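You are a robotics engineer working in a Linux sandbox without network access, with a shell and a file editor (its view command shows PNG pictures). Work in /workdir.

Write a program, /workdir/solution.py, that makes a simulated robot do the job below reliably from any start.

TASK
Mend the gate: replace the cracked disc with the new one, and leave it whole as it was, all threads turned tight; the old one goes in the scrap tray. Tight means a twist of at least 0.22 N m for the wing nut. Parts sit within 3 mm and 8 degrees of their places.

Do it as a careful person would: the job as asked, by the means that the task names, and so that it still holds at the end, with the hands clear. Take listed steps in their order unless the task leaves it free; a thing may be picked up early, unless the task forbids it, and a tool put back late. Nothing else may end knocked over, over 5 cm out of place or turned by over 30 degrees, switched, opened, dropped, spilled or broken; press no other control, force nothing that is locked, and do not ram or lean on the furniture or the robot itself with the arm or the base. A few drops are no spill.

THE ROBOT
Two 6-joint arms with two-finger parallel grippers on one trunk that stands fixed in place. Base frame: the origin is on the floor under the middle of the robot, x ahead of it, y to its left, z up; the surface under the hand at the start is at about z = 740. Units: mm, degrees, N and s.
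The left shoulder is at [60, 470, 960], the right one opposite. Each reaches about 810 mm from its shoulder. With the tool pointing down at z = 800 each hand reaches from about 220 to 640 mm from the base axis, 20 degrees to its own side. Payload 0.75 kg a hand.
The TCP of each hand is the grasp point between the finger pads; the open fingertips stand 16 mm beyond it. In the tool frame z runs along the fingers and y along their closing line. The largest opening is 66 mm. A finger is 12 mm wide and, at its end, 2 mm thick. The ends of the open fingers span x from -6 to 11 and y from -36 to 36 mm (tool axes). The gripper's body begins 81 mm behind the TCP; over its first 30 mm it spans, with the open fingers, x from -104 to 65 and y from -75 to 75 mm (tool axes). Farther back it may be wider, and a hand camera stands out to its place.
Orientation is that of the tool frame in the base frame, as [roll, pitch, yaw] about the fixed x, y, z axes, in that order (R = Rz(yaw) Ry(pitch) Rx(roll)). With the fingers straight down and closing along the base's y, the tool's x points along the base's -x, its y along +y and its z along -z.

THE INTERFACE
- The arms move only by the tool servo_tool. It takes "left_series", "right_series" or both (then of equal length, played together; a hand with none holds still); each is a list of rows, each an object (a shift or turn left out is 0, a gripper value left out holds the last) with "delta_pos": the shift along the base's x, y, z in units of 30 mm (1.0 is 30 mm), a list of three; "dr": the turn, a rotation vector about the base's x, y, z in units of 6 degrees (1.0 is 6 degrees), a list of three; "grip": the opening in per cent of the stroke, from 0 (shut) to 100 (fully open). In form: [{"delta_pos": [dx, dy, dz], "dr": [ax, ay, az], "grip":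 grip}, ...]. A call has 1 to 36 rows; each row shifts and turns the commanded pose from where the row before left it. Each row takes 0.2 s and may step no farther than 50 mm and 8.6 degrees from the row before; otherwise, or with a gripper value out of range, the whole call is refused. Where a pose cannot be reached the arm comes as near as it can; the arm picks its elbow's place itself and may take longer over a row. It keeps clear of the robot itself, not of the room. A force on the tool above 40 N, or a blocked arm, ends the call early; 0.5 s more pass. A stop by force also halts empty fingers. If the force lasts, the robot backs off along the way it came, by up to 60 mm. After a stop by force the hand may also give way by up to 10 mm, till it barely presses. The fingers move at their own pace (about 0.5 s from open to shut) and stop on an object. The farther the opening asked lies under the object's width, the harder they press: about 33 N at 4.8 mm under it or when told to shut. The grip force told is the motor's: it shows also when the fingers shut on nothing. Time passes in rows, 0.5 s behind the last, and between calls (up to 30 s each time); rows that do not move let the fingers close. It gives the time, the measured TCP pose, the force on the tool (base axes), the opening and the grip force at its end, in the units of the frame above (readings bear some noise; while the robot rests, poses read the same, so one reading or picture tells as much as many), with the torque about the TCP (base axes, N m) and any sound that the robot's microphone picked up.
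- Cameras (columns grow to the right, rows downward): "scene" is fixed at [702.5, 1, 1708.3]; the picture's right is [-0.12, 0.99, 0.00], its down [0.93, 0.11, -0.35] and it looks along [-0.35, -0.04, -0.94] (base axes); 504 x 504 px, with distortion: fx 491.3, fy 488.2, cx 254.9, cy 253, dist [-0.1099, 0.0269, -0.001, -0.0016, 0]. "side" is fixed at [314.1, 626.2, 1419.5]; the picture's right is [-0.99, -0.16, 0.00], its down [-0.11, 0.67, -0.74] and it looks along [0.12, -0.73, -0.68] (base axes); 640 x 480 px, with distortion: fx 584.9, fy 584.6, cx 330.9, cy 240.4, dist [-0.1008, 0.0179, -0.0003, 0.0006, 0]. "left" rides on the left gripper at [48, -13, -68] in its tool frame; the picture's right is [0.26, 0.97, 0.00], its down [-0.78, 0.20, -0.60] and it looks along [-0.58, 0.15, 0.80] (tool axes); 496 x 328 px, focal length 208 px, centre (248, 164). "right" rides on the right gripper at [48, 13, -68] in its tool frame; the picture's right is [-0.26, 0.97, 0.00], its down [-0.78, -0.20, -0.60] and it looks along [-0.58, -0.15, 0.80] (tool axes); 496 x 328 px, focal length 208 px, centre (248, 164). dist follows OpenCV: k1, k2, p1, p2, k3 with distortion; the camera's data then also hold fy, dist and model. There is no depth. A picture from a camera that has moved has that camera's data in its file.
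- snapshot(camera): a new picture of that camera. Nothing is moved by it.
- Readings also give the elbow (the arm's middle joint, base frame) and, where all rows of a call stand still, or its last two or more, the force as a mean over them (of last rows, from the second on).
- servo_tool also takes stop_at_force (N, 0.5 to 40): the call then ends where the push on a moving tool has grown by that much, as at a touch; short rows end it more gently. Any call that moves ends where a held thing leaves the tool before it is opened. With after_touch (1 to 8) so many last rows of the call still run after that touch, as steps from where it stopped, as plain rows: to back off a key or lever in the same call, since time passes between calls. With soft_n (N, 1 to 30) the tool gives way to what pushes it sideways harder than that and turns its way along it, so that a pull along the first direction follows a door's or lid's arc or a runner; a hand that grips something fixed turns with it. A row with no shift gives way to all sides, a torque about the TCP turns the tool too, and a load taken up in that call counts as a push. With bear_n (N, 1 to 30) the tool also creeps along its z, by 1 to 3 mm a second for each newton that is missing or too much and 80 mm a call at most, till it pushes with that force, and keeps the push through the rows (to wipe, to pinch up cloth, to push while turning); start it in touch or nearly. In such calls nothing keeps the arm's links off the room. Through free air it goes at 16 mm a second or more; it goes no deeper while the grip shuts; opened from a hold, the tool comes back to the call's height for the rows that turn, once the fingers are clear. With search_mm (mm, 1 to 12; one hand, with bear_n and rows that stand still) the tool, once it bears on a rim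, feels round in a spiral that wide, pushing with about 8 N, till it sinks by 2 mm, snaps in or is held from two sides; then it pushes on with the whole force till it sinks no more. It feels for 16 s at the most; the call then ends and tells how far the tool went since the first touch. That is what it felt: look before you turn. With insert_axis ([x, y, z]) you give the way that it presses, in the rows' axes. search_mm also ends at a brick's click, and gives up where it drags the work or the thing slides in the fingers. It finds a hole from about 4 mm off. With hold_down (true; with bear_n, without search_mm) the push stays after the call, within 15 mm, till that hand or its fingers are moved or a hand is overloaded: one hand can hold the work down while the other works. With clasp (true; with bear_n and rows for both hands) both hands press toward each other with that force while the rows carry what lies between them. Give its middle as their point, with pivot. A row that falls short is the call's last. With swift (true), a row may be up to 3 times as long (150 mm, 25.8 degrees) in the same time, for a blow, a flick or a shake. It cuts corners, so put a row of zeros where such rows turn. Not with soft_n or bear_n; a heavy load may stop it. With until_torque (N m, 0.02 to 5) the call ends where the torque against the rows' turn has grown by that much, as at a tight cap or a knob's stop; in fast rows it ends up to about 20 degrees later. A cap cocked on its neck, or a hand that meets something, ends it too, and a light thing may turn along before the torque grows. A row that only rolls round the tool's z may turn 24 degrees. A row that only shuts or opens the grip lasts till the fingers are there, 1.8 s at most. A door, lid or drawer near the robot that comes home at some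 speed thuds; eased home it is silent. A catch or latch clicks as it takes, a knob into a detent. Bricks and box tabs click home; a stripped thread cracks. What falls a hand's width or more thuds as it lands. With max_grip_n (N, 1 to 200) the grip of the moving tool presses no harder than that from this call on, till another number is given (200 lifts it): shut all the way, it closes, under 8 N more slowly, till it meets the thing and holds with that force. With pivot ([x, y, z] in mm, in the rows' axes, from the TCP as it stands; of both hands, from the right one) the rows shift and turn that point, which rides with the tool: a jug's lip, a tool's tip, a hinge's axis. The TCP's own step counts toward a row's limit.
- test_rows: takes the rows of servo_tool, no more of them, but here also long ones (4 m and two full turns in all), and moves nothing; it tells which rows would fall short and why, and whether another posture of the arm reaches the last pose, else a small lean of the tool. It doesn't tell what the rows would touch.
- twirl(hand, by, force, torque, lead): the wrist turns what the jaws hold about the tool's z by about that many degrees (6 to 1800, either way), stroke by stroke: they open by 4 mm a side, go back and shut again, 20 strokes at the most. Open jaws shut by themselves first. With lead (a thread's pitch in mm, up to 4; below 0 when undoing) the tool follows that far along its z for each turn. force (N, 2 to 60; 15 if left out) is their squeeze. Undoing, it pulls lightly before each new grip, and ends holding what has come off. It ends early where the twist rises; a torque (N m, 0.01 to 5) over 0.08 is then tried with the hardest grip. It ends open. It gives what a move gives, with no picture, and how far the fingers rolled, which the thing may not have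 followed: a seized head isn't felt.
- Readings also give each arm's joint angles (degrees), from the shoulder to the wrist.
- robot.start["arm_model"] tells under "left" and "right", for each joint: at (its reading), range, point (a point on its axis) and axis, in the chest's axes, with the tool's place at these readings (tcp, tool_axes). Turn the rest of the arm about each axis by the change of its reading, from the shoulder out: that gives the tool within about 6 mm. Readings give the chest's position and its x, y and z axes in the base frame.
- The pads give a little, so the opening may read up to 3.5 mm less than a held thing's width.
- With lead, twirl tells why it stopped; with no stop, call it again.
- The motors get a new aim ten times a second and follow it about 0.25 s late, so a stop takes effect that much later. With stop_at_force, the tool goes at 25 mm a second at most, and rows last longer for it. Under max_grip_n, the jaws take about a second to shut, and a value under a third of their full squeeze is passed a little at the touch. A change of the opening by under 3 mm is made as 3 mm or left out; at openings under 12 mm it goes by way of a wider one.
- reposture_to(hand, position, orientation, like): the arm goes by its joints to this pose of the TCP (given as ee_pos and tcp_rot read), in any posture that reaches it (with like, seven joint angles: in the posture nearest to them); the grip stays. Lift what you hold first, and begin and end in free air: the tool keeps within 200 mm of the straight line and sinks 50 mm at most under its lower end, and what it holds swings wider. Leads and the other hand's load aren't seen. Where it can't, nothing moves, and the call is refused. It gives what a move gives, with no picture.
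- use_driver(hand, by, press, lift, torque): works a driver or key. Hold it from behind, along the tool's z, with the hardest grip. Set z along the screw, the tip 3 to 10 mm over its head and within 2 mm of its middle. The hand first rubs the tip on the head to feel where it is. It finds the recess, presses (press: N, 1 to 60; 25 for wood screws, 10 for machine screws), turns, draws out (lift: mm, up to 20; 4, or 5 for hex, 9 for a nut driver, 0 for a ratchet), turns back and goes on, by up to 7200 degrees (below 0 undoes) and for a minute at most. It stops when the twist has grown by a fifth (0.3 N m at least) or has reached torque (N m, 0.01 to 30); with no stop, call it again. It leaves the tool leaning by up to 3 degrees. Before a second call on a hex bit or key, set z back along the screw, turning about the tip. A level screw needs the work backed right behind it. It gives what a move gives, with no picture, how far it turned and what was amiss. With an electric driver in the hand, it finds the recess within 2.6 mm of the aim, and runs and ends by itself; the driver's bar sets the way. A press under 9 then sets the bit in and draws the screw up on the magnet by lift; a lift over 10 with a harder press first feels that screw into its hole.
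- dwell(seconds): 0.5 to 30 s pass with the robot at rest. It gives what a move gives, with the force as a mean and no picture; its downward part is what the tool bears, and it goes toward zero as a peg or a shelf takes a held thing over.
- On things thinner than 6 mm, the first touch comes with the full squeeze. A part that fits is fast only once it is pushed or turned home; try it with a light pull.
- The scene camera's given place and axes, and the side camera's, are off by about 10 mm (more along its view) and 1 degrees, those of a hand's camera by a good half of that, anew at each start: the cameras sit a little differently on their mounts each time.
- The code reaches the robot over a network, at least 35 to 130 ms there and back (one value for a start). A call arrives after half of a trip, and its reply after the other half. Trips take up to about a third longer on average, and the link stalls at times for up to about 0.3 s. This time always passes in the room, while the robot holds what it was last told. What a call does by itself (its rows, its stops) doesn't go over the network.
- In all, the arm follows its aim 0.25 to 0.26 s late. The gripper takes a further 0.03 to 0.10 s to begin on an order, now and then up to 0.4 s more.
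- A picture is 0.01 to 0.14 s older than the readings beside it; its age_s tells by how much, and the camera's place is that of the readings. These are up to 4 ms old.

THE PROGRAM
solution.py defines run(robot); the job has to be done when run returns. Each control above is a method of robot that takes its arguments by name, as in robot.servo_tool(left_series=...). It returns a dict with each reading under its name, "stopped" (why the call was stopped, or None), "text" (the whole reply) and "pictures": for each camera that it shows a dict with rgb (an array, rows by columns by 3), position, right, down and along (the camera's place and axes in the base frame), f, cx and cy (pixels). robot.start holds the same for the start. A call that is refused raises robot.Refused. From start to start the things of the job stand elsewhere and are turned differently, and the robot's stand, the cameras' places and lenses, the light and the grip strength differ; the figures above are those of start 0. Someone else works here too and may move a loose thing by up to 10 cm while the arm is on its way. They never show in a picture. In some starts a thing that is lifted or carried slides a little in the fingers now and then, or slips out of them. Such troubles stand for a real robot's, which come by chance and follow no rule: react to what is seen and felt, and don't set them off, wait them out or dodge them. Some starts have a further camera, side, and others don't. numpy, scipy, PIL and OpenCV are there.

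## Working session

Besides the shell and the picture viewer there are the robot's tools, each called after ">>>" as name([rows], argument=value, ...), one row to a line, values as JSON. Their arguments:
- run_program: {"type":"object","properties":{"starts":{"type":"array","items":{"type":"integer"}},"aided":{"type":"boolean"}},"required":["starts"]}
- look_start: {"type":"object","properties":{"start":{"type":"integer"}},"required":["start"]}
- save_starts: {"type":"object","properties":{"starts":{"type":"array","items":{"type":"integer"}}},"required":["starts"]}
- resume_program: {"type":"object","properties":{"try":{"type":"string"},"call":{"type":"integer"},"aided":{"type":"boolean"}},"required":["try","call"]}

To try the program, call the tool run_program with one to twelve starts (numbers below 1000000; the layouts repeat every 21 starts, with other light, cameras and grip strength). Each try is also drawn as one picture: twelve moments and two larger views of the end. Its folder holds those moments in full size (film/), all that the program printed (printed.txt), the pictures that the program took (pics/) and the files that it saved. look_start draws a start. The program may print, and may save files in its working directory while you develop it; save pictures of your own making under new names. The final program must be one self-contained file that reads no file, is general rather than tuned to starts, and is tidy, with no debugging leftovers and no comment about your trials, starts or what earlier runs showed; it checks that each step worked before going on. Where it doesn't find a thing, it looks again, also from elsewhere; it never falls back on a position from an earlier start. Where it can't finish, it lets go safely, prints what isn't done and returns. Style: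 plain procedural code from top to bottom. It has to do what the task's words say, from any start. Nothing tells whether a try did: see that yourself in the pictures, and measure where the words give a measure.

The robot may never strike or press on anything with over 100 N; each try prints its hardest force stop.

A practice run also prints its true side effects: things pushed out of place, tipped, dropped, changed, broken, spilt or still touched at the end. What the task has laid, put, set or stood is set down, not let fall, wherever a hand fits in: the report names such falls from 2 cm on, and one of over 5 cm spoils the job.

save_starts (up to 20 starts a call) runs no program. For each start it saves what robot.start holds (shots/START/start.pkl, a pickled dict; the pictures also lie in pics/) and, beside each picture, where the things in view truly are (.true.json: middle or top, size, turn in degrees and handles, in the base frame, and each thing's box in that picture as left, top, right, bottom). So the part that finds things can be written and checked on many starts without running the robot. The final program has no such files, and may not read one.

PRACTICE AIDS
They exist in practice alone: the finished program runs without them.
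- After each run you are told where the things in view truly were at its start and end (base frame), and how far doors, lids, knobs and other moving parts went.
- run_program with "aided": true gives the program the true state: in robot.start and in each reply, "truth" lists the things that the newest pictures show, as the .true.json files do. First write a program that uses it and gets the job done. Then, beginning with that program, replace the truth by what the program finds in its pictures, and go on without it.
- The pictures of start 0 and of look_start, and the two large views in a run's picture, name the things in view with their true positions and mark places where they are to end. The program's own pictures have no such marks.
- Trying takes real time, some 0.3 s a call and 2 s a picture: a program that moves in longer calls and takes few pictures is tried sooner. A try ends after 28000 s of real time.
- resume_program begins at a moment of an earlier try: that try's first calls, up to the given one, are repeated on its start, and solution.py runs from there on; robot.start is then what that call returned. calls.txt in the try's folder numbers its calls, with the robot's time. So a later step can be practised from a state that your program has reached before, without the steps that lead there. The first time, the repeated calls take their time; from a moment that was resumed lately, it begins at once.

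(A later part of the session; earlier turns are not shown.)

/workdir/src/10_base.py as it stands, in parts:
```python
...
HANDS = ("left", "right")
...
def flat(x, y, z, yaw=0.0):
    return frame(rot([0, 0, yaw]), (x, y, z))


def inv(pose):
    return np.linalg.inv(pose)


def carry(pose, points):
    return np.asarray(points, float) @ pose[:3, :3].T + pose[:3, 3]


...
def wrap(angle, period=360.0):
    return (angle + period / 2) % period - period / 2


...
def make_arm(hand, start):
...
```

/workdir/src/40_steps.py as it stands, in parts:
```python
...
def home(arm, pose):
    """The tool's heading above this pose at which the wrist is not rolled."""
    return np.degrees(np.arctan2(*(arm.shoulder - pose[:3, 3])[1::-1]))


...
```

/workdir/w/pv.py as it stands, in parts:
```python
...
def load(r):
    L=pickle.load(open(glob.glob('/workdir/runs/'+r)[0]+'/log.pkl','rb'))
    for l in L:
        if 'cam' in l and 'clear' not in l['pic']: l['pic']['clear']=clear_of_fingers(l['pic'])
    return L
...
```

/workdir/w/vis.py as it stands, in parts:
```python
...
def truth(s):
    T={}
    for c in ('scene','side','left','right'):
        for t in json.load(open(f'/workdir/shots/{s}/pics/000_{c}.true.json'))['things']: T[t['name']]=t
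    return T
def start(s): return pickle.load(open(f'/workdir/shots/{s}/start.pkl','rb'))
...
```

```bash
cd /workdir && cat src/35_survey.py src/40_steps.py src/x_common.py src/x9.py src/x10.py src/x11.py
```

```text
# ---------------------------------------------------------------- the table from above

CELL = 4.0
MAP = np.dstack(np.meshgrid(np.arange(60, 900, CELL), np.arange(-700, 660, CELL), indexing="ij"))


def overhead(picture, height):
    """A fixed camera's picture as a map of the plane at this height."""
    points = np.dstack([MAP, np.full(MAP.shape[:2], height)])
    return sample(soften(picture["rgb"], 0.8), project(picture, inv(told_camera(picture)), points))


def tints(image):
    """Red and blue against green."""
    logs = np.log(image + 8.0)
    return logs[..., 0] - logs[..., 1], logs[..., 2] - logs[..., 1]


def map_panel(picture, yaws):
    """The panel's frame from a fixed camera's picture, or None."""
    bright, view = overhead(picture, TABLE_Z + PANEL_RISE)[..., 0], inv(told_camera(picture))
    cells = np.arange(-45, 46) * CELL
    matches = []
    for yaw in yaws:
        x, y = np.moveaxis(np.dstack(np.meshgrid(cells, cells, indexing="ij")) @ rot([0, 0, yaw])[:2, :2], -1, 0)
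        pattern = ((np.abs(x) < 125) & (np.abs(y) < 98)) - 0.55 * (np.hypot(x + 81, y) < 41)
        _, score, _, (column, row) = cv2.minMaxLoc(cv2.matchTemplate(bright, soften(pattern), cv2.TM_CCOEFF_NORMED))
        matches.append((score, *MAP[row + 45, column + 45], yaw))
    best, most = None, 0.55 * len(PANEL)
    for _, x, y, yaw in sorted(matches, reverse=True)[:8]:
        pose, agreed, _ = fit_edges(picture, picture["rgb"][..., 0], np.ones(picture["rgb"].shape[:2], np.float32),
                                    view @ flat(x, y, TABLE_Z + PANEL_RISE, yaw) @ flat(-81, 0, 0), PANEL,
                                    [10, 10, 3, 0.1, 0.1, 5], (3, 3, 2, 2, 1.5, 1.5))
        if agreed > most:
            best, most = inv(view) @ pose, agreed
    return best


def map_thing(picture, thing, coloured, area):
    """A thing's pose from a fixed camera's picture, by its colour, its area and then its edges; or None."""
    count, _, stats, middles = cv2.connectedComponentsWithStats(
        cv2.morphologyEx(coloured.astype(np.uint8), cv2.MORPH_OPEN, np.ones((3, 3))))
    view, best, most = inv(told_camera(picture)), None, LEAST_QUALITY
    for k in range(1, count):
        if 0.6 < stats[k, cv2.CC_STAT_AREA] * CELL ** 2 / area < 1.5:
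            x, y = MAP[0, 0] + CELL * middles[k][::-1]
            pose, quality = fit_shape(picture, view @ flat(x, y, TABLE_Z), thing.shape,
                                      [14, 14, 12, 0, 0, thing.period / 2])
            S.quality = quality
            if quality > most:
                pose = inv(view) @ pose
                best, most = flat(*pose[:2, 3], TABLE_Z, heading(pose)), quality
    return best


def read_table(picture, yaws):
    """The panel, the new disc and the tray in a fixed camera's picture, and how far the bare table reaches."""
    picture = dict(picture, clear=np.ones(picture["rgb"].shape[:2], np.float32))
    board = map_panel(picture, yaws)
    image = overhead(picture, TABLE_Z + 8)
    red, blue = tints(image)
    disc = map_thing(picture, S.new_disc, (red - blue > 0.7) & (blue < -0.35) & (red > 0.15), 4800)
    tray = map_thing(picture, S.tray, (red > 0.35) & (blue > -0.35), 17500)
    if board is not None:
        span = np.linalg.norm(MAP - carry(board, (81, 0, 0))[:2], axis=2)
        usual = np.quantile(red[(span > 165) & (span < 200)], 0.3)
        bare = (soften(red, 1.0) < usual + 0.12) & (image.max(2) > 15)
        S.bare = cv2.distanceTransform(bare.astype(np.uint8), cv2.DIST_L2, 5) * CELL
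    return board, disc, tray


# ---------------------------------------------------------------- handling a part

def make_part(name, shape, pose, pinch, width, seat, period):
    """pinch is where the fingertips take the part, width its width there, seat its height on the stud,
    period the turn after which it looks the same."""
    return SimpleNamespace(name=name, shape=shape, pose=pose, pinch=np.array(pinch, float), width=width, seat=seat,
                           period=period, top=shape[:, 2].max())


def hold(part, way, lean=0.0):
    """The tool in the part's frame: its camera side towards the heading way, leaning about the closing line."""
    return upright(*part.pinch, way) @ frame(rot([0, lean, 0])) @ frame(place=-TIP - [2, 0, 0])


def on_panel(pose):
    return inv(panel()) @ pose


def home(arm, pose):
    """The tool's heading above this pose at which the wrist is not rolled."""
    return np.degrees(np.arctan2(*(arm.shoulder - pose[:3, 3])[1::-1]))


def spot(arm, part, picture, reach=6.0, turn=15.0, rise=1.5, tilt=1.0):
    """Measure a part that lies about where it is thought to."""
    pose, quality = fit_shape(picture, inv(camera(arm)) @ part.pose, part.shape,
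                              [reach, reach, rise, tilt, tilt, min(turn, part.period / 2)])
    S.quality = quality
    if quality < LEAST_QUALITY:
        return False
    part.pose = camera(arm) @ pose
    return True


def check_hold(arm, picture):
    """Measure how the part sits in the fingers."""
    part = arm.part
    pose, quality = fit_shape(picture, inv(arm.mount) @ arm.held, part.shape, [3, 3, 3, 6, 6, min(12, part.period / 2)])
    S.quality, S.raw = quality, arm.mount @ pose
    if quality < LEAST_QUALITY:
        return False
    change = offset(arm.held, arm.mount @ pose)
    share = 1.0 if np.linalg.norm(change[:3]) > 1.8 else 0.5
    arm.held = frame(rot(share * change[3:]) @ arm.held[:3, :3], arm.held[:3, 3] + share * change[:3])
    return True


def watch(arm):
    """Look at the panel, and at what is in the fingers."""
    picture = look(arm)
    if arm.part:
        check_hold(arm, picture)
    S.sighted = sight_panel(arm, picture)
    return picture


def carried(arm):
    return tool(arm) @ arm.held


def lift(arm, height):
    """Raise the tool straight up by at least so much."""
    goal = raised(tool(arm), height + 1.5)
    for attempt in range(5):
        glide(arm, goal, insist=2.0 if attempt else 1.0)
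        if tool(arm)[2, 3] > goal[2, 3] - 4:
            return
    raise Trouble("the hand does not rise")


def take(arm, part, grasp):
    """From a little above, close the fingers on a part."""
    for height, within in ((part.top - part.pinch[2] + 6, 2.0), (0, 1.0), (0, 1.0)):
        settle(arm, raised(part.pose @ grasp, height), within=within, level=4.0 if height else 1.5)
        spot(arm, part, watch(arm), 4.0)
        miss = carry(part.pose @ grasp, TIP) - carry(tool(arm), TIP)
        if np.abs(miss).max() < 1.6:
            break
    grip(arm, 0)
    arm.part, arm.held = part, inv(tool(arm)) @ part.pose
    arm.held[1, 3] -= carry(arm.held, part.pinch)[1]


def release(arm):
    part = arm.part
    part.pose, arm.part = carried(arm), None
    grip(arm, part.width + 16)


def set_down(arm, pose):
    """Lower the held part onto its place and let go."""
    point = arm.held[:3, 3]
    settle(arm, raised(pose, 8) @ inv(arm.held), point, within=3.0, level=4.0)
    for attempt in range(4):
        glide(arm, raised(pose, -2.0) @ inv(arm.held), point, insist=2.0 if attempt else 1.0)
        if carried(arm)[2, 3] < pose[2, 3] + 1.2:
            break
    release(arm)


def thread_on(arm, yaw):
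    """Bring the held part's hole over the stud and slide it down to its seat."""
    def aim(place, height):
        return panel() @ flat(*place, height, yaw) @ inv(arm.held), arm.held[:3, 3]

    def where():
        return on_panel(carried(arm))[:3, 3]

    drift = np.zeros(2)
    for attempt in range(8):
        for _ in range(4):
            settle(arm, *aim(-drift, STUD_TOP + 4.5), within=0.5, level=1.6)
            watch(arm)
            if np.linalg.norm(where()[:2] + drift) < 0.8 and where()[2] < STUD_TOP + 7.5:
                break
        start = where()[:2]
        glide(arm, *aim(start, STUD_TOP - 4), pace=2.5, tilt=4.0)
        watch(arm)
        drift = np.clip(0.4 * drift + 0.6 * (where()[:2] - start), -2.5, 2.5)
        for _ in range(3):
            if where()[2] < STUD_TOP - 2:
                return True
            glide(arm, *aim(-0.3 * where()[:2], STUD_TOP - 3.5), pace=1.5, tilt=4.0)
            watch(arm)
        if where()[2] < STUD_TOP - 2:
            return True
        lift(arm, STUD_TOP + 4 - where()[2])
    return False


LEAST_QUALITY = 0.55


import pickle, functools
np.set_printoptions(precision=2,suppress=True,linewidth=200,sign=' ',floatmode='fixed')
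LOG=[]; TRACE=open('trace.txt','w')
def say(*a): print(*a,file=TRACE,flush=True)
def truths(r): return {t['name']:t for t in r.get('truth',[])}
def f1(v): return '['+' '.join('%.1f'%x for x in v)+']'
def pz(P): return f1(np.r_[P[:3,3],heading(P),np.degrees(np.arccos(min(1,abs(P[2,2]))))])
def extra(r):
    return ' '.join(l for l in r['text'].split('\n') if not l.startswith(('left_','right_','chest','time_s')) and 'allow' not in l and l.strip())[:200]
def tell(tag,arm):
    r=S.reply; h=arm.hand
    say('%4.0f %-9s'%(r['time_s'],tag),h[0],f1(carry(inv(panel())@tool(arm),TIP)),'tilt',f1(np.degrees(tool(arm)[:2,2])),'yaw %.0f'%heading(inv(panel())@tool(arm)),'gap',arm.gap,'Fz',r[h+'_wrist_force'][2],'Tz',r[h+'_ft_torque'][2],'lag %.1f'%(arm.aim-arm.angles)[5],
        ('part '+pz(on_panel(carried(arm)))) if arm.part else '',getattr(S,'kept',''),r['stopped'] or '',extra(r)); S.kept=''
DEPTH=[0]
def traced(name,deep=False):
    fn=globals()[name]
    @functools.wraps(fn)
    def w(arm,*a,**k):
        DEPTH[0]+=1
        try: out=fn(arm,*a,**k)
        finally: DEPTH[0]-=1
        if DEPTH[0]==0 or VERBOSE: tell(' '*DEPTH[0]+name+(str(S.tries) if name=='settle' else ''),arm)
        return out
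    globals()[name]=w
VERBOSE=False
for n in ('swing_to','move','glide','settle','press','roll','grip','lift'): traced(n)
def look(arm):
    r=S.robot.snapshot(camera=arm.hand); picture=dict(r['pictures'][arm.hand]); picture["clear"]=clear_view(arm,picture)
    S.T=truths(r)
    LOG.append(dict(tag='',pic=dict(picture,clear=picture['clear'].astype(np.uint8)),cam=camera(arm),tool=tool(arm),panel=panel(),truth=S.T,hand=arm.hand,gap=arm.gap,mount=arm.mount,held=arm.held if arm.part else None,part=arm.part.name if arm.part else None))
    return picture
def tr(n):
    T=S.T
    return '%s %d %d %d y%d t%d'%(n[:3],*T[n]['centre'],T[n]['yaw'],T[n]['tilt']) if n in T else ''
_watch=watch
def watch(arm):
    p=_watch(arm); LOG[-1].update(cam=camera(arm),tool=tool(arm),panel=panel())
    say('       watch',len(LOG)-1,S.sighted,S.fit,f1(S.state[12:]),tr('nuc end panel'),*(('q%.2f'%S.quality,'raw',pz(S.raw),'at',pz(on_panel(carried(arm))),tr(arm.part.name)) if arm.part else ()))
    return p
_spot=spot
def spot(arm,part,picture,*a,**k):
    ok=_spot(arm,part,picture,*a,**k); say('       spot',part.name,'q%.2f'%S.quality,pz(on_panel(part.pose)),tr(part.name)); return ok
def begin(robot):
    d=robot.start; S.robot=robot; S.reply=d; t=truths(d)['cracked disc']; S.parts=[]
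    S.arms=[make_arm(h,d) for h in HANDS]; S.state=np.r_[np.zeros(12),t['centre'][:2],t['yaw']]; S.doubt=np.diag(np.r_[[.5,.5,.5,2,2,3]*2,5,5,1]**2)
    for a in S.arms:
        p=dict(d['pictures'][a.hand]); a.mount,n=find_mount(a,p); p['clear']=clear_view(a,p); say(a.hand,n,sight_panel(a,p,True),bend(a))
    arm=min(S.arms,key=lambda a:stretch(a,upright(*panel()[:2,3],790,0)))
    other=S.arms[1-S.arms.index(arm)]
    swing_to(other,upright(380,other.side*430,1000,180)); swing_to(arm,upright(*tool(arm)[:3,3],180))
    S.parts=[make_part('wing nut',nut_shape(),panel()@flat(0,0,19),(0,0,2),14,25,180),make_part('spacer',spacer_shape(),panel()@flat(0,0,3),(0,0,5),18,3,0),
             make_part('cracked disc',disc_shape(),panel(),(28,0,6),11,0,360)]
    return arm,other
def run(robot):
    try: experiment(robot)
    finally: pickle.dump(LOG,open('log.pkl','wb'))
def G(h,yaw,x=0,y=0): return upright(*carry(panel(),(x,y,h)),yaw)@frame(place=-TIP)
def off_nut(arm,nut):
    mid=home(arm,panel())
    yaw=mid-60+wrap(heading(panel())-(mid-60),180)
    move(arm,G(70,yaw),gap=30); watch(arm); move(arm,G(48,yaw),12); relax(arm); spot(arm,nut,watch(arm))
    settle(arm,G(40,yaw),within=1.5,level=4); watch(arm)
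    for k in range(14):
        settle(arm,G(22.5+min(k*.5,4),yaw),within=1.5)
        grip(arm,0)
        by=mid+90-yaw
        press(arm,3 if k else 8)
        if k==0:
            roll(arm,60,8); by-=60
        roll(arm,by); relax(arm); grip(arm,46); roll(arm,-180); yaw=mid-90
        nut.pose=panel()@flat(0,0,min(25,19+.5*(k+1)),yaw-20-heading(panel()))
        spot(arm,nut,watch(arm),2,30,2)
def experiment(robot):
    arm,other=begin(robot); nut,spacer,disc=S.parts
    off_nut(arm,nut)
    say('=== nut')
    way=0 if abs(wrap(heading(nut.pose)-home(arm,panel())+90))<90 else 180
    take(arm,nut,hold(nut,way)); watch(arm); lift(arm,12); watch(arm)
    say('=== insert')
    move(arm,panel()@flat(-10,-10,42,180+way)@inv(arm.held),10); relax(arm); watch(arm)
    ok=thread_on(arm,180+way); print('insert',ok)
    release(arm); spot(arm,nut,watch(arm),2)
    say('=== tighten')
    mid=home(arm,panel()); yaw=mid+60+wrap(heading(nut.pose)-(mid+60),180)
    grip(arm,46); roll(arm,wrap(yaw-mid)-wrap(heading(tool(arm))-mid))
    for k in range(16):
        settle(arm,G(max(22.5,27-k*.5),yaw),within=1.5)
        grip(arm,0); press(arm,3)
        stop=roll(arm,mid-90-yaw,8,until_torque=0.12); relax(arm); grip(arm,46)
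        nut.pose=panel()@flat(0,0,max(19,25-.5*(k+1)),heading(tool(arm))+20-heading(panel()))
        spot(arm,nut,watch(arm),2,30,3)
        if stop and k>5: break
        roll(arm,90-wrap(heading(tool(arm))-mid)); yaw=mid+90
    say('=== final')
    yaw=mid+60+wrap(heading(nut.pose)-(mid+60),180); roll(arm,wrap(yaw-mid)-wrap(heading(tool(arm))-mid))
    settle(arm,G(22.5,yaw),within=1.5); grip(arm,0); press(arm,10)
    for k in range(30):
        if roll(arm,-5,2.6): break
        if k%3==2: look(arm); say(tr('wing nut'),tr('cracked disc'),tr('nuc end panel'))
    relax(arm); grip(arm,46)
    lift(arm,40); watch(arm); say(tr('wing nut'),tr('cracked disc'),tr('spacer'))
def experiment(robot):
    arm,other=begin(robot); nut,spacer,disc=S.parts
    mid=home(arm,panel())
    yaw=mid-60+wrap(heading(panel())-(mid-60),180)
    move(arm,G(70,yaw),gap=30); watch(arm); move(arm,G(48,yaw),12); relax(arm); spot(arm,nut,watch(arm))
    settle(arm,G(40,yaw),within=1.5,level=4); watch(arm)
    h=arm.hand
    for k in range(2):
        settle(arm,G(22.5+min(k*.5,4),yaw),within=1.5)
        grip(arm,0)
        by=mid+90-yaw
        press(arm,3 if k else 8)
        if k==0:
            out=[]
            for i in range(14):
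                roll(arm,5,2.6); out.append('%.2f/%.1f'%(S.reply[h+'_ft_torque'][2],(arm.aim-arm.angles)[5]))
            print('loosen',*out)
            by-=70
        roll(arm,by); relax(arm); grip(arm,46)
        if k==0: roll(arm,-180); yaw=mid-90
    say('=== tighten'); yaw=mid+70; roll(arm,-20)
    for k in range(4):
        settle(arm,G(23,yaw),within=1.5)
        grip(arm,0); press(arm,3)
        stop=roll(arm,mid-90-yaw,8,until_torque=0.12); relax(arm); grip(arm,46)
        nut.pose=panel()@flat(0,0,19,heading(tool(arm))+20-heading(panel()))
        spot(arm,nut,watch(arm),2,30,3)
        if stop: break
        roll(arm,90-wrap(heading(tool(arm))-mid)); yaw=mid+90
    print('seat',tr('wing nut'),tr('nuc end panel'))
    say('=== final')
    yaw=mid+60+wrap(heading(nut.pose)-(mid+60),180); roll(arm,wrap(yaw-mid)-wrap(heading(tool(arm))-mid))
    for z in (30,15,30,15,30): 
        move(arm,G(z+20,yaw),6); say('   miss',carry(inv(panel())@tool(arm),TIP)[2]-z-20)
    settle(arm,G(22.5,yaw),within=1.5); grip(arm,0); press(arm,10); out=[]
    for k in range(27):
        if roll(arm,-5,2.6): break
        out.append('%.2f/%.1f'%(S.reply[h+'_ft_torque'][2],(arm.aim-arm.angles)[5]))
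        if k%3==2: look(arm); print(*out,tr('wing nut'),tr('cracked disc'),tr('nuc end panel'),arm.gap,extra(S.reply)); out=[]
    relax(arm); grip(arm,46)
    lift(arm,40); watch(arm); say(tr('wing nut'),tr('cracked disc'),tr('spacer'))
def ext(cam,tag=''):
    try: r=S.robot.snapshot(camera=cam)
    except S.robot.Refused: return
    LOG.append(dict(tag=tag,pic=dict(r['pictures'][cam]),truth=truths(r)))
    return truths(r)
def experiment(robot):
    d=robot.start; S.robot=robot; S.reply=d; S.parts=[]
    S.arms=[make_arm(h,d) for h in HANDS]; S.state=np.zeros(15)
    for a in S.arms:
        a.mount,n=find_mount(a,d['pictures'][a.hand]); swing_to(a,upright(330,a.side*480,1000,180))
    T=ext('scene','scene'); L,R=S.arms
    c=T['scrap tray']['centre']
    for z in (900,830):
        move(R,upright(c[0]-20,c[1],z,home(R,flat(*c))-60),gap=28); look(R)
    c=np.array(T['new disc']['centre']); w=(c-L.shoulder)[:2]; r=np.linalg.norm(w); c[:2]=L.shoulder[:2]+w*min(1,570/r)
    move(L,upright(c[0],c[1],880,home(L,flat(*c))+150*(-1)**int(c[0])),gap=28); look(L)
```

View /workdir/start0/pics/000_scene.png

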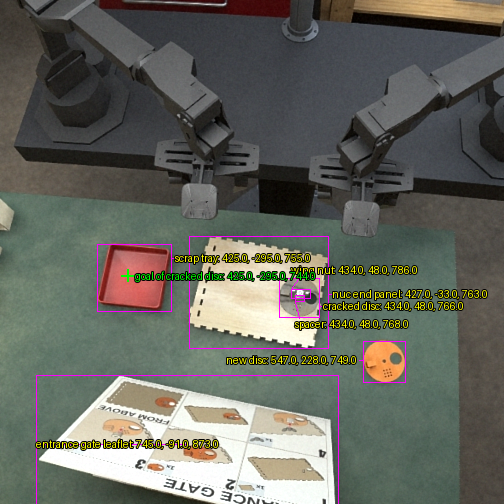

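View /workdir/start0/pics/000_side.png

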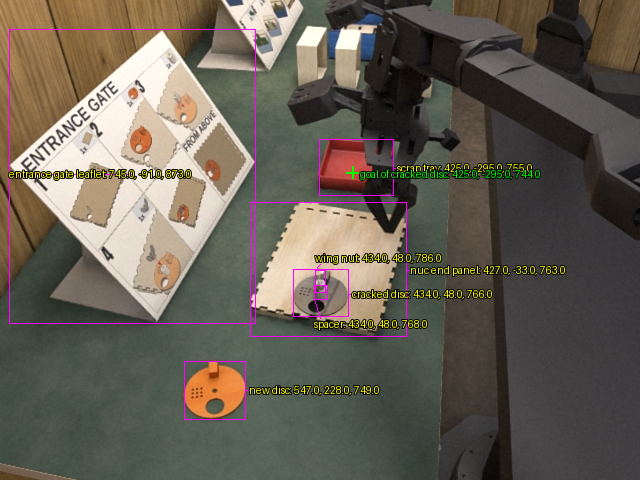

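```bash
cd /workdir && cat w/pv.py w/shots.py w/e1.py w/list.py; sed -n 1,40p w/vis.py; ls runs; python - <<'E'
import json,glob
for s in range(21):
    d=json.load(open(glob.glob(f'shots/{s}/pics/*scene*.true.json')[0]))
    if s==0: print(json.dumps(d)[:3000])
E
```

```text
import sys,glob,pickle,time; sys.path.insert(0,'/workdir/w'); from vis import save,tile
exec(''.join(open(f).read() for f in sorted(glob.glob('/workdir/src/[0-9]*.py'))))
np.set_printoptions(precision=2,suppress=True,linewidth=200)
def load(r):
    L=pickle.load(open(glob.glob('/workdir/runs/'+r)[0]+'/log.pkl','rb'))
    for l in L:
        if 'cam' in l and 'clear' not in l['pic']: l['pic']['clear']=clear_of_fingers(l['pic'])
    return L
def overlay(p,pose,shape,half=45,k=4,text='',centre=(0,0,8)):
    sup,sh=edge_support(p,edge_field(p),pose[None],shape); px=project(p,pose,shape[:,:3]); c=project(p,pose,np.array(centre,float))
    M=np.array([[k,0,k*(half-c[0])],[0,k,k*(half-c[1])]],float)
    im=cv2.warpAffine(p['rgb'],M,(int(2*half*k),int(2*half*k)),flags=cv2.INTER_CUBIC); im=(255*(im/255.)**.7).astype(np.uint8)
    for q,s,v in zip(px,sup[0],sh[0]):
        if v: cv2.circle(im,tuple(int(round(x)) for x in M@np.r_[q,1]),1,(0,255,0) if s>.5 else (255,0,0),-1)
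    cv2.putText(im,text,(3,14),0,.45,(255,255,0),1); return im
def pz(P): return np.r_[P[:3,3],heading(P)]
import sys; sys.path.insert(0,'/workdir/w'); from vis import *
import glob
d=sorted(glob.glob('/workdir/runs/'+sys.argv[1]+'*'))[0]
L=pickle.load(open(d+'/log.pkl','rb'))
idx=eval(sys.argv[2]) if len(sys.argv)>2 else range(len(L)); k=float(sys.argv[3]) if len(sys.argv)>3 else 1; n=int(sys.argv[4]) if len(sys.argv)>4 else int(4/k)
box=eval(sys.argv[5]) if len(sys.argv)>5 else (0,0,496,328)
ims=[]
for i in idx:
    im=L[i]['pic']['rgb']
    if im.shape[:2]!=(328,496): im=cv2.resize(im,(496,328))
    im=cv2.resize(im[box[1]:box[3],box[0]:box[2]],None,fx=k,fy=k,interpolation=cv2.INTER_CUBIC); cv2.putText(im,'%d %s'%(i,L[i]['tag']),(4,16),0,.55,(255,255,0),1); ims.append(im)
save('m.png',tile(ims,n))
from pv import *
from vis import start,truth
S.new_disc=SimpleNamespace(shape=disc_shape(),period=360); S.tray=SimpleNamespace(shape=tray_shape(),period=90)
ims=[]
def one(tag,p,T):
    t0=time.time(); b,d,t=read_table(p,np.arange(0,360,4))
    def err(P,n,per=360): return 'None' if P is None else '%4.0f %4.0f %4.1f'%(*(P[:2,3]-T[n]['centre'][:2]),wrap(heading(P)-T[n]['yaw'],per))
    print(tag,err(b,'cracked disc'),'|',err(d,'new disc'),'|',err(t,'scrap tray',90),'q%.2f %.1fs'%(S.quality,time.time()-t0))
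    im=overhead(p,748).astype(np.uint8); im[S.bare>60]=im[S.bare>60]//2+np.uint8([0,0,120]); im[S.bare==0]//=3; ims.append(im)
for s in range(12):
    L=pickle.load(open(f'../runs/020_start{s}/log.pkl','rb')); one(s,L[0]['pic'],L[0]['truth'])
for s in (12,13,17,19,20,24,27,33): one(s,start(s)['pictures']['scene'],truth(s))
for s in (0,1,2,3,4): one('side%d'%s,start(s)['pictures']['side'],truth(s))
save('m.png',tile(ims,5))
import json,pickle
for s in range(40):
    d=pickle.load(open(f'shots/{s}/start.pkl','rb'))
    T={}
    for c in ('scene','side','left','right'):
        try:
            for t in json.load(open(f'shots/{s}/pics/000_{c}.true.json'))['things']: T[t['name']]=t
        except Exception as e: pass
    print(s,list(d['pictures']), d['left_ee_pos'], d['chest position'], d['pictures']['scene']['position'],d['pictures']['scene']['rgb'].shape)
    for n,t in T.items():
        if n=='scrap': continue
        print('    ',n,t.get('centre'),t.get('size'),t.get('yaw'),t.get('foot_top_z'))
import numpy as np, cv2, pickle, json
from scipy.spatial.transform import Rotation as Rot
np.set_printoptions(precision=2,suppress=True,linewidth=200)
def T_(R,t):
    T=np.eye(4); T[:3,:3]=R; T[:3,3]=t; return T
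def Rz(a): return Rot.from_euler('z',a,degrees=True).as_matrix()
def cam_T(p):
    R=np.c_[p['right'],p['down'],p['along']]
    return T_(Rot.from_matrix(R).as_matrix(),p['position'])
def proj(p,Tco,P):
    X=P@Tco[:3,:3].T+Tco[:3,3]
    x=X[...,0]/X[...,2]; y=X[...,1]/X[...,2]
    if p.get('dist') is not None:
        k1,k2,p1,p2,k3=p['dist']; r2=x*x+y*y; g=1+k1*r2+k2*r2**2+k3*r2**3
        x,y=x*g+2*p1*x*y+p2*(r2+2*x*x), y*g+p1*(r2+2*y*y)+2*p2*x*y
    return np.stack([p['f']*x+p['cx'],p.get('fy',p['f'])*y+p['cy']],-1)
def rect(p,Tco,xr,yr,s,z=0):
    xs=np.arange(xr[0],xr[1],1/s); ys=np.arange(yr[1],yr[0],-1/s)
    X,Y=np.meshgrid(xs,ys); uv=proj(p,Tco,np.stack([X,Y,X*0+z],-1)).astype(np.float32)
    return cv2.remap(p['rgb'],uv[...,0],uv[...,1],cv2.INTER_CUBIC)
def truth(s):
    T={}
    for c in ('scene','side','left','right'):
        for t in json.load(open(f'/workdir/shots/{s}/pics/000_{c}.true.json'))['things']: T[t['name']]=t
    return T
def start(s): return pickle.load(open(f'/workdir/shots/{s}/start.pkl','rb'))
def save(name,im): cv2.imwrite('/workdir/w/'+name,np.ascontiguousarray(im[:,:,::-1]) if im.ndim==3 else im)
def tile(ims,n):
    ims=list(ims)
    while len(ims)%n: ims.append(ims[0]*0)
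    return np.vstack([np.hstack(ims[i:i+n]) for i in range(0,len(ims),n)])

def poly_samples(V,step,margin=1.0,z=0,closed=True):
    V=np.array(V,float); P=[];N=[]
    for a,b in zip(V,np.roll(V,-1,0)) if closed else zip(V[:-1],V[1:]):
        L=np.linalg.norm(b-a); t=(b-a)/L
        k=max(1,int(round((L-2*margin)/step)))
        for u in margin+(L-2*margin)*(np.arange(k)+.5)/k:
            P.append([*(a+u*t),z]); N.append([t[1],-t[0],0])
    return np.array(P),np.array(N)
003_start0
004_start1
004_start10
004_start2
004_start4
005_start0
006_start0
007_start0
008_start0
008_start16
009_start0
009_start16
010_start0
011_start0
012_start0
013_start0
014_start0
015_start1
016_start1
016_start30
016_start7
017_start0
018_start0
019_start0
019_start9
020_start0
020_start1
020_start10
020_start11
020_start2
020_start3
020_start4
020_start5
020_start6
020_start7
020_start8
020_start9
{"time_s": 0.0, "things": [{"name": "nuc end panel", "centre": [427.0, -33.0, 763.0], "size": [254.0, 200.0, 46.0], "yaw": -95.0, "tilt": 0, "foot_top_z": [740.0, 786.0], "box": [189, 236, 328, 348]}, {"name": "new disc", "centre": [547.0, 228.0, 749.0], "size": [82.0, 82.0, 18.0], "yaw": -72.0, "tilt": 0, "foot_top_z": [740.0, 758.0], "box": [363, 341, 405, 382]}, {"name": "spacer", "centre": [434.0, 48.0, 768.0], "size": [18.0, 18.0, 16.0], "yaw": -95.0, "tilt": 0, "foot_top_z": [760.0, 776.0], "box": [295, 295, 304, 301]}, {"name": "wing nut", "centre": [434.0, 48.0, 786.0], "size": [36.0, 14.0, 20.0], "yaw": -95.0, "tilt": 0, "foot_top_z": [776.0, 796.0], "box": [291, 289, 310, 298]}, {"name": "cracked disc", "centre": [434.0, 48.0, 766.0], "size": [82.0, 82.0, 18.0], "yaw": -95.0, "tilt": 0, "foot_top_z": [757.0, 775.0], "box": [279, 278, 319, 317]}, {"name": "scrap", "top": [425.0, -295.0, 744.0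], "size": [124.0, 124.0], "yaw": -90.0}, {"name": "scrap tray", "centre": [425.0, -295.0, 755.0], "size": [130.0, 130.0, 30.0], "yaw": -90.0, "tilt": 0, "foot_top_z": [740.0, 770.0], "box": [97, 244, 171, 311]}, {"name": "entrance gate leaflet", "centre": [745.0, -91.0, 873.0], "size": [420.0, 193.0, 265.0], "yaw": -95.0, "tilt": 0, "foot_top_z": [740.0, 1005.0], "box": [36, 375, 338, 512]}]}
```

```bash
cd /workdir/w && cat > f1.py <<'E'
from pv import *
from vis import start,truth
for s in range(21):
    T=truth(s); d=start(s); arms=[make_arm(h,d) for h in HANDS]
    c=T['cracked disc']; P=flat(*c['centre'][:2],757,c['yaw']); n=T['new disc']; N=flat(*n['centre'][:2],740,n['yaw']); t=T['scrap tray']
    r=lambda a,p: np.linalg.norm((a.shoulder[:2]-np.array(p)[:2]))
    L,R=arms
    tab=carry(N,(28,0,0))
    print(s,'stud',c['centre'][:2],c['yaw'],'rL %.0f rR %.0f'%(r(L,P[:3,3]),r(R,P[:3,3])),'| new',n['centre'][:2],n['yaw'],'rel yaw %.0f'%wrap(n['yaw']-c['yaw']),'tab rL %.0f'%r(L,tab),'inP',np.round(carry(inv(P),N[:3,3])[:2]),'| tray',t['centre'][:2],'rL %.0f rR %.0f'%(r(L,t['centre']),r(R,t['centre'])),'inP',np.round(carry(inv(P),t['centre'])[:2]), 'leaf',np.round(carry(inv(P),T['entrance gate leaflet']['centre'])[:2]), 'homeL %.0f homeR %.0f'%(wrap(home(L,P)-c['yaw']),wrap(home(R,P)-c['yaw'])))
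E
python f1.py
```

```text
0 stud [434.0, 48.0] -95.0 rL 564 rR 639 | new [547.0, 228.0] -72.0 rel yaw 23 tab rL 564 inP [-189.   97.] | tray [425.0, -295.0] rL 848 rR 405 inP [342.  21.] leaf [111. 322.] homeL -133 homeR -31
1 stud [363.0, 42.0] -89.0 rL 524 rR 595 | new [534.0, 87.0] -24.0 rel yaw 65 tab rL 637 inP [-42. 172.] | tray [425.0, -295.0] rL 848 rR 405 inP [338.  56.] leaf [126. 382.] homeL -146 homeR -32
2 stud [361.0, -40.0] -100.0 rL 592 rR 525 | new [471.0, 100.0] -4.0 rel yaw 96 tab rL 575 inP [-157.   84.] | tray [375.0, -345.0] rL 874 rR 339 inP [298.  67.] leaf [ 43. 359.] homeL -139 homeR -25Traceback (most recent call last):
  File "/workdir/w/f1.py", line 9, in <module>
    print(s,'stud',c['centre'][:2],c['yaw'],'rL %.0f rR %.0f'%(r(L,P[:3,3]),r(R,P[:3,3])),'| new',n['centre'][:2],n['yaw'],'rel yaw %.0f'%wrap(n['yaw']-c['yaw']),'tab rL %.0f'%r(L,tab),'inP',np.round(carry(inv(P),N[:3,3])[:2]),'| tray',t['centre'][:2],'rL %.0f rR %.0f'%(r(L,t['centre']),r(R,t['centre'])),'inP',np.round(carry(inv(P),t['centre'])[:2]), 'leaf',np.round(carry(inv(P),T['entrance gate leaflet']['centre'])[:2]), 'homeL %.0f homeR %.0f'%(wrap(home(L,P)-c['yaw']),wrap(home(R,P)-c['yaw'])))
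                                                                                                                                                                                                                                                                                                                                                                                              ~^^^^^^^^^^^^^^^^^^^^^^^^^
KeyError: 'entrance gate leaflet'
```

```bash
cd /workdir/w && sed -i "s/'leaf',np.round(carry(inv(P),T\['entrance gate leaflet'\]\['centre'\])\[:2\]), //" f1.py && python f1.py; python - <<'E'
import sys; sys.path.insert(0,'/workdir/w')
from vis import *
for s in (0,21):
    T=truth(s); print(s,{k:(v.get('centre'),v.get('yaw')) for k,v in T.items()}, start(s)['chest position'])
for s in (1,22):
    T=truth(s); print(s,{k:(v.get('centre'),v.get('yaw')) for k,v in T.items()}, start(s)['chest position'])
print(start(0)['arm_model'])
E
```

```text
0 stud [434.0, 48.0] -95.0 rL 564 rR 639 | new [547.0, 228.0] -72.0 rel yaw 23 tab rL 564 inP [-189.   97.] | tray [425.0, -295.0] rL 848 rR 405 inP [342.  21.] homeL -133 homeR -31
1 stud [363.0, 42.0] -89.0 rL 524 rR 595 | new [534.0, 87.0] -24.0 rel yaw 65 tab rL 637 inP [-42. 172.] | tray [425.0, -295.0] rL 848 rR 405 inP [338.  56.] homeL -146 homeR -32
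2 stud [361.0, -40.0] -100.0 rL 592 rR 525 | new [471.0, 100.0] -4.0 rel yaw 96 tab rL 575 inP [-157.   84.] | tray [375.0, -345.0] rL 874 rR 339 inP [298.  67.] homeL -139 homeR -25
3 stud [424.0, 45.0] -78.0 rL 560 rR 631 | new [525.0, 226.0] -111.0 rel yaw -33 tab rL 529 inP [-156.  136.] | tray [425.0, -295.0] rL 848 rR 405 inP [333. -70.] homeL -151 homeR -47
4 stud [429.0, 68.0] -93.0 rL 546 rR 652 | new [599.0, 155.0] 89.0 rel yaw -178 tab rL 611 inP [-96. 165.] | tray [475.0, -245.0] rL 827 rR 472 inP [310.  62.] homeL -134 homeR -31
5 stud [423.0, 82.0] -78.0 rL 531 rR 660 | new [397.0, 283.0] 106.0 rel yaw -176 tab rL 366 inP [-202.   16.] | tray [425.0, -295.0] rL 848 rR 405 inP [369. -76.] homeL -149 homeR -45
6 stud [481.0, 110.0] -104.0 rL 554 rR 717 | new [499.0, 268.0] -44.0 rel yaw 60 tab rL 510 inP [-158.  -21.] | tray [425.0, -295.0] rL 848 rR 405 inP [407.  44.] homeL -117 homeR -22
7 stud [454.0, -31.0] -89.0 rL 637 rR 590 | new [504.0, 154.0] 70.0 rel yaw 159 tab rL 538 inP [-184.   53.] | tray [475.0, -345.0] rL 915 rR 433 inP [314.  16.] homeL -143 homeR -43
8 stud [351.0, 3.0] -100.0 rL 550 rR 555 | new [535.0, 66.0] -5.0 rel yaw 95 tab rL 647 inP [-94. 170.] | tray [375.0, -395.0] rL 921 rR 324 inP [388.  93.] homeL -138 homeR -22
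9 stud [481.0, -77.0] -88.0 rL 690 rR 576 | new [533.0, 102.0] 146.0 rel yaw -126 tab rL 571 inP [-177.   58.] | tray [525.0, -395.0] rL 982 rR 471 inP [319.  33.] homeL -144 homeR -49
10 stud [380.0, 18.0] -81.0 rL 554 rR 584 | new [429.0, 149.0] -103.0 rel yaw -22 tab rL 503 inP [-122.   69.] | tray [375.0, -345.0] rL 873 rR 339 inP [358. -62.] homeL -154 homeR -42
11 stud [379.0, -37.0] -95.0 rL 599 rR 538 | new [571.0, 71.0] 44.0 rel yaw 139 tab rL 653 inP [-124.  182.] | tray [425.0, -345.0] rL 893 rR 386 inP [303.  73.] homeL -143 homeR -31
12 stud [418.0, 140.0] -95.0 rL 487 rR 707 | new [509.0, 262.0] -4.0 rel yaw 91 tab rL 521 inP [-129.   80.] | tray [425.0, -195.0] rL 759 rR 457 inP [333.  36.] homeL -128 homeR -25
13 stud [475.0, 103.0] -81.0 rL 554 rR 707 | new [514.0, 288.0] -102.0 rel yaw -21 tab rL 495 inP [-177.   67.] | tray [425.0, -245.0] rL 803 rR 429 inP [ 336. -104.] homeL -140 homeR -45
14 stud [367.0, 86.0] -96.0 rL 492 rR 635 | new [399.0, 227.0] -51.0 rel yaw 45 tab rL 444 inP [-144.   17.] | tray [375.0, -345.0] rL 874 rR 339 inP [428.  53.] homeL -135 homeR -23
15 stud [412.0, 31.0] -84.0 rL 563 rR 612 | new [570.0, 177.0] 108.0 rel yaw -168 tab rL 568 inP [-129.  172.] | tray [425.0, -295.0] rL 848 rR 405 inP [326. -21.] homeL -147 homeR -41
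16 stud [485.0, -60.0] -98.0 rL 680 rR 591 | new [460.0, 132.0] 32.0 rel yaw 130 tab rL 533 inP [-187.  -51.] | tray [475.0, -395.0] rL 960 rR 422 inP [333.  37.] homeL -133 homeR -38
17 stud [401.0, 37.0] -70.0 rL 551 rR 611 | new [671.0, 187.0] -59.0 rel yaw 11 tab rL 697 inP [-49. 305.] | tray [425.0, -295.0] rL 848 rR 405 inP [320. -91.] homeL -162 homeR -54
18 stud [415.0, 57.0] -95.0 rL 545 rR 635 | new [411.0, 173.0] -98.0 rel yaw -3 tab rL 475 inP [-115.  -14.] | tray [425.0, -245.0] rL 803 rR 429 inP [300.  36.] homeL -134 homeR -29
19 stud [421.0, 114.0] -58.0 rL 507 rR 687 | new [535.0, 285.0] -12.0 rel yaw 46 tab rL 537 inP [-85. 187.] | tray [425.0, -195.0] rL 758 rR 457 inP [ 264. -160.] homeL -167 homeR -64
20 stud [389.0, -71.0] -81.0 rL 633 rR 517 | new [382.0, 111.0] -80.0 rel yaw 1 tab rL 506 inP [-181.   22.] | tray [375.0, -395.0] rL 921 rR 324 inP [318. -65.] homeL -158 homeR -49
0 {'nuc end panel': ([427.0, -33.0, 763.0], -95.0), 'new disc': ([547.0, 228.0, 749.0], -72.0), 'spacer': ([434.0, 48.0, 768.0], -95.0), 'wing nut': ([434.0, 48.0, 786.0], -95.0), 'cracked disc': ([434.0, 48.0, 766.0], -95.0), 'scrap': (None, -90.0), 'scrap tray': ([425.0, -295.0, 755.0], -90.0), 'entrance gate leaflet': ([745.0, -91.0, 873.0], -95.0)} [0.1, 0.1, 960.1]
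21 {'nuc end panel': ([427.0, -33.0, 763.0], -95.0), 'new disc': ([547.0, 228.0, 749.0], -72.0), 'spacer': ([434.0, 48.0, 768.0], -95.0), 'wing nut': ([434.0, 48.0, 786.0], -95.0), 'cracked disc': ([434.0, 48.0, 766.0], -95.0), 'scrap': (None, -90.0), 'scrap tray': ([425.0, -295.0, 755.0], -90.0)} [0.1, -0.2, 960.1]
1 {'nuc end panel': ([364.0, -39.0, 763.0], -89.0), 'new disc': ([534.0, 87.0, 749.0], -24.0), 'spacer': ([363.0, 42.0, 768.0], -89.0), 'wing nut': ([363.0, 42.0, 786.0], -89.0), 'cracked disc': ([363.0, 42.0, 766.0], -89.0), 'scrap': (None, -90.0), 'scrap tray': ([425.0, -295.0, 755.0], -90.0), 'entrance gate leaflet': ([747.0, -77.0, 873.0], -79.0)} [-0.1, -0.1, 960.0]
22 {'nuc end panel': ([364.0, -39.0, 763.0], -89.0), 'new disc': ([534.0, 87.0, 749.0], -24.0), 'spacer': ([363.0, 42.0, 768.0], -89.0), 'wing nut': ([363.0, 42.0, 786.0], -89.0), 'cracked disc': ([363.0, 42.0, 766.0], -89.0), 'scrap': (None, -90.0), 'scrap tray': ([425.0, -295.0, 755.0], -90.0), 'entrance gate leaflet': ([747.0, -77.0, 873.0], -79.0)} [0.0, 0.1, 959.9]
{'left': {'at': [52.17, 18.54, 0.0, 75.39, 0.11, 86.79, 51.91], 'range': [[-175.0, 175.0], [-104.0, 70.0], [0.0, 0.0], [2.0, 178.0], [-175.0, 175.0], [-105.0, 126.0], [-175.0, 175.0]], 'point': [[60.0, 470.0, -48.0], [60.0, 470.0, 0.0], [60.0, 470.0, 0.0], [153.1, 350.1, 265.5], [275.5, 192.5, 251.8], [336.7, 113.7, 244.9], [335.7, 114.6, 140.2]], 'axis': [[0.0, 0.0, -1.0], [0.7899, 0.6133, 0.0], [0.0, 0.0, 0.0], [0.7899, 0.6133, 0.0], [-0.6118, 0.788, 0.0685], [0.7898, 0.6134, -0.002], [0.0093, -0.0087, 0.9999]], 'slides': [False, False, False, False, False, False, False], 'tcp': [334.9, 115.4, 45.2], 'tool_axes': [[-1.0, 0.0037, 0.0085], [0.0038, 1.0, 0.0087], [-0.0085, 0.0087, -0.9999]]}, 'right': {'at': [52.2, 18.06, 0.0,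 73.76, 0.01, 88.99, 52.08], 'range': [[-175.0, 175.0], [-104.0, 70.0], [0.0, 0.0], [2.0, 178.0], [-175.0, 175.0], [-105.0, 126.0], [-175.0, 175.0]], 'point': [[60.0, -470.0, -48.1], [60.0, -470.0, 0.0], [60.0, -470.0, 0.0], [151.7, -351.8, 266.7], [274.2, -193.8, 260.4], [335.5, -114.8, 257.2], [334.6, -116.0, 152.4]], 'axis': [[0.0, 0.0, 1.0], [-0.7901, 0.6129, 0.0], [0.0, 0.0, 0.0], [-0.7901, 0.6129, 0.0], [0.6126, 0.7897, -0.0319], [-0.7901, 0.6129, 0.0003], [-0.009, -0.0112, -0.9999]], 'slides': [False, False, False, False, False, False, False], 'tcp': [333.8, -117.1, 57.5], 'tool_axes': [[-1.0, -0.0012, 0.0082], [-0.0013, 0.9999, -0.0112], [-0.0082, -0.0112, -0.9999]]}}
```

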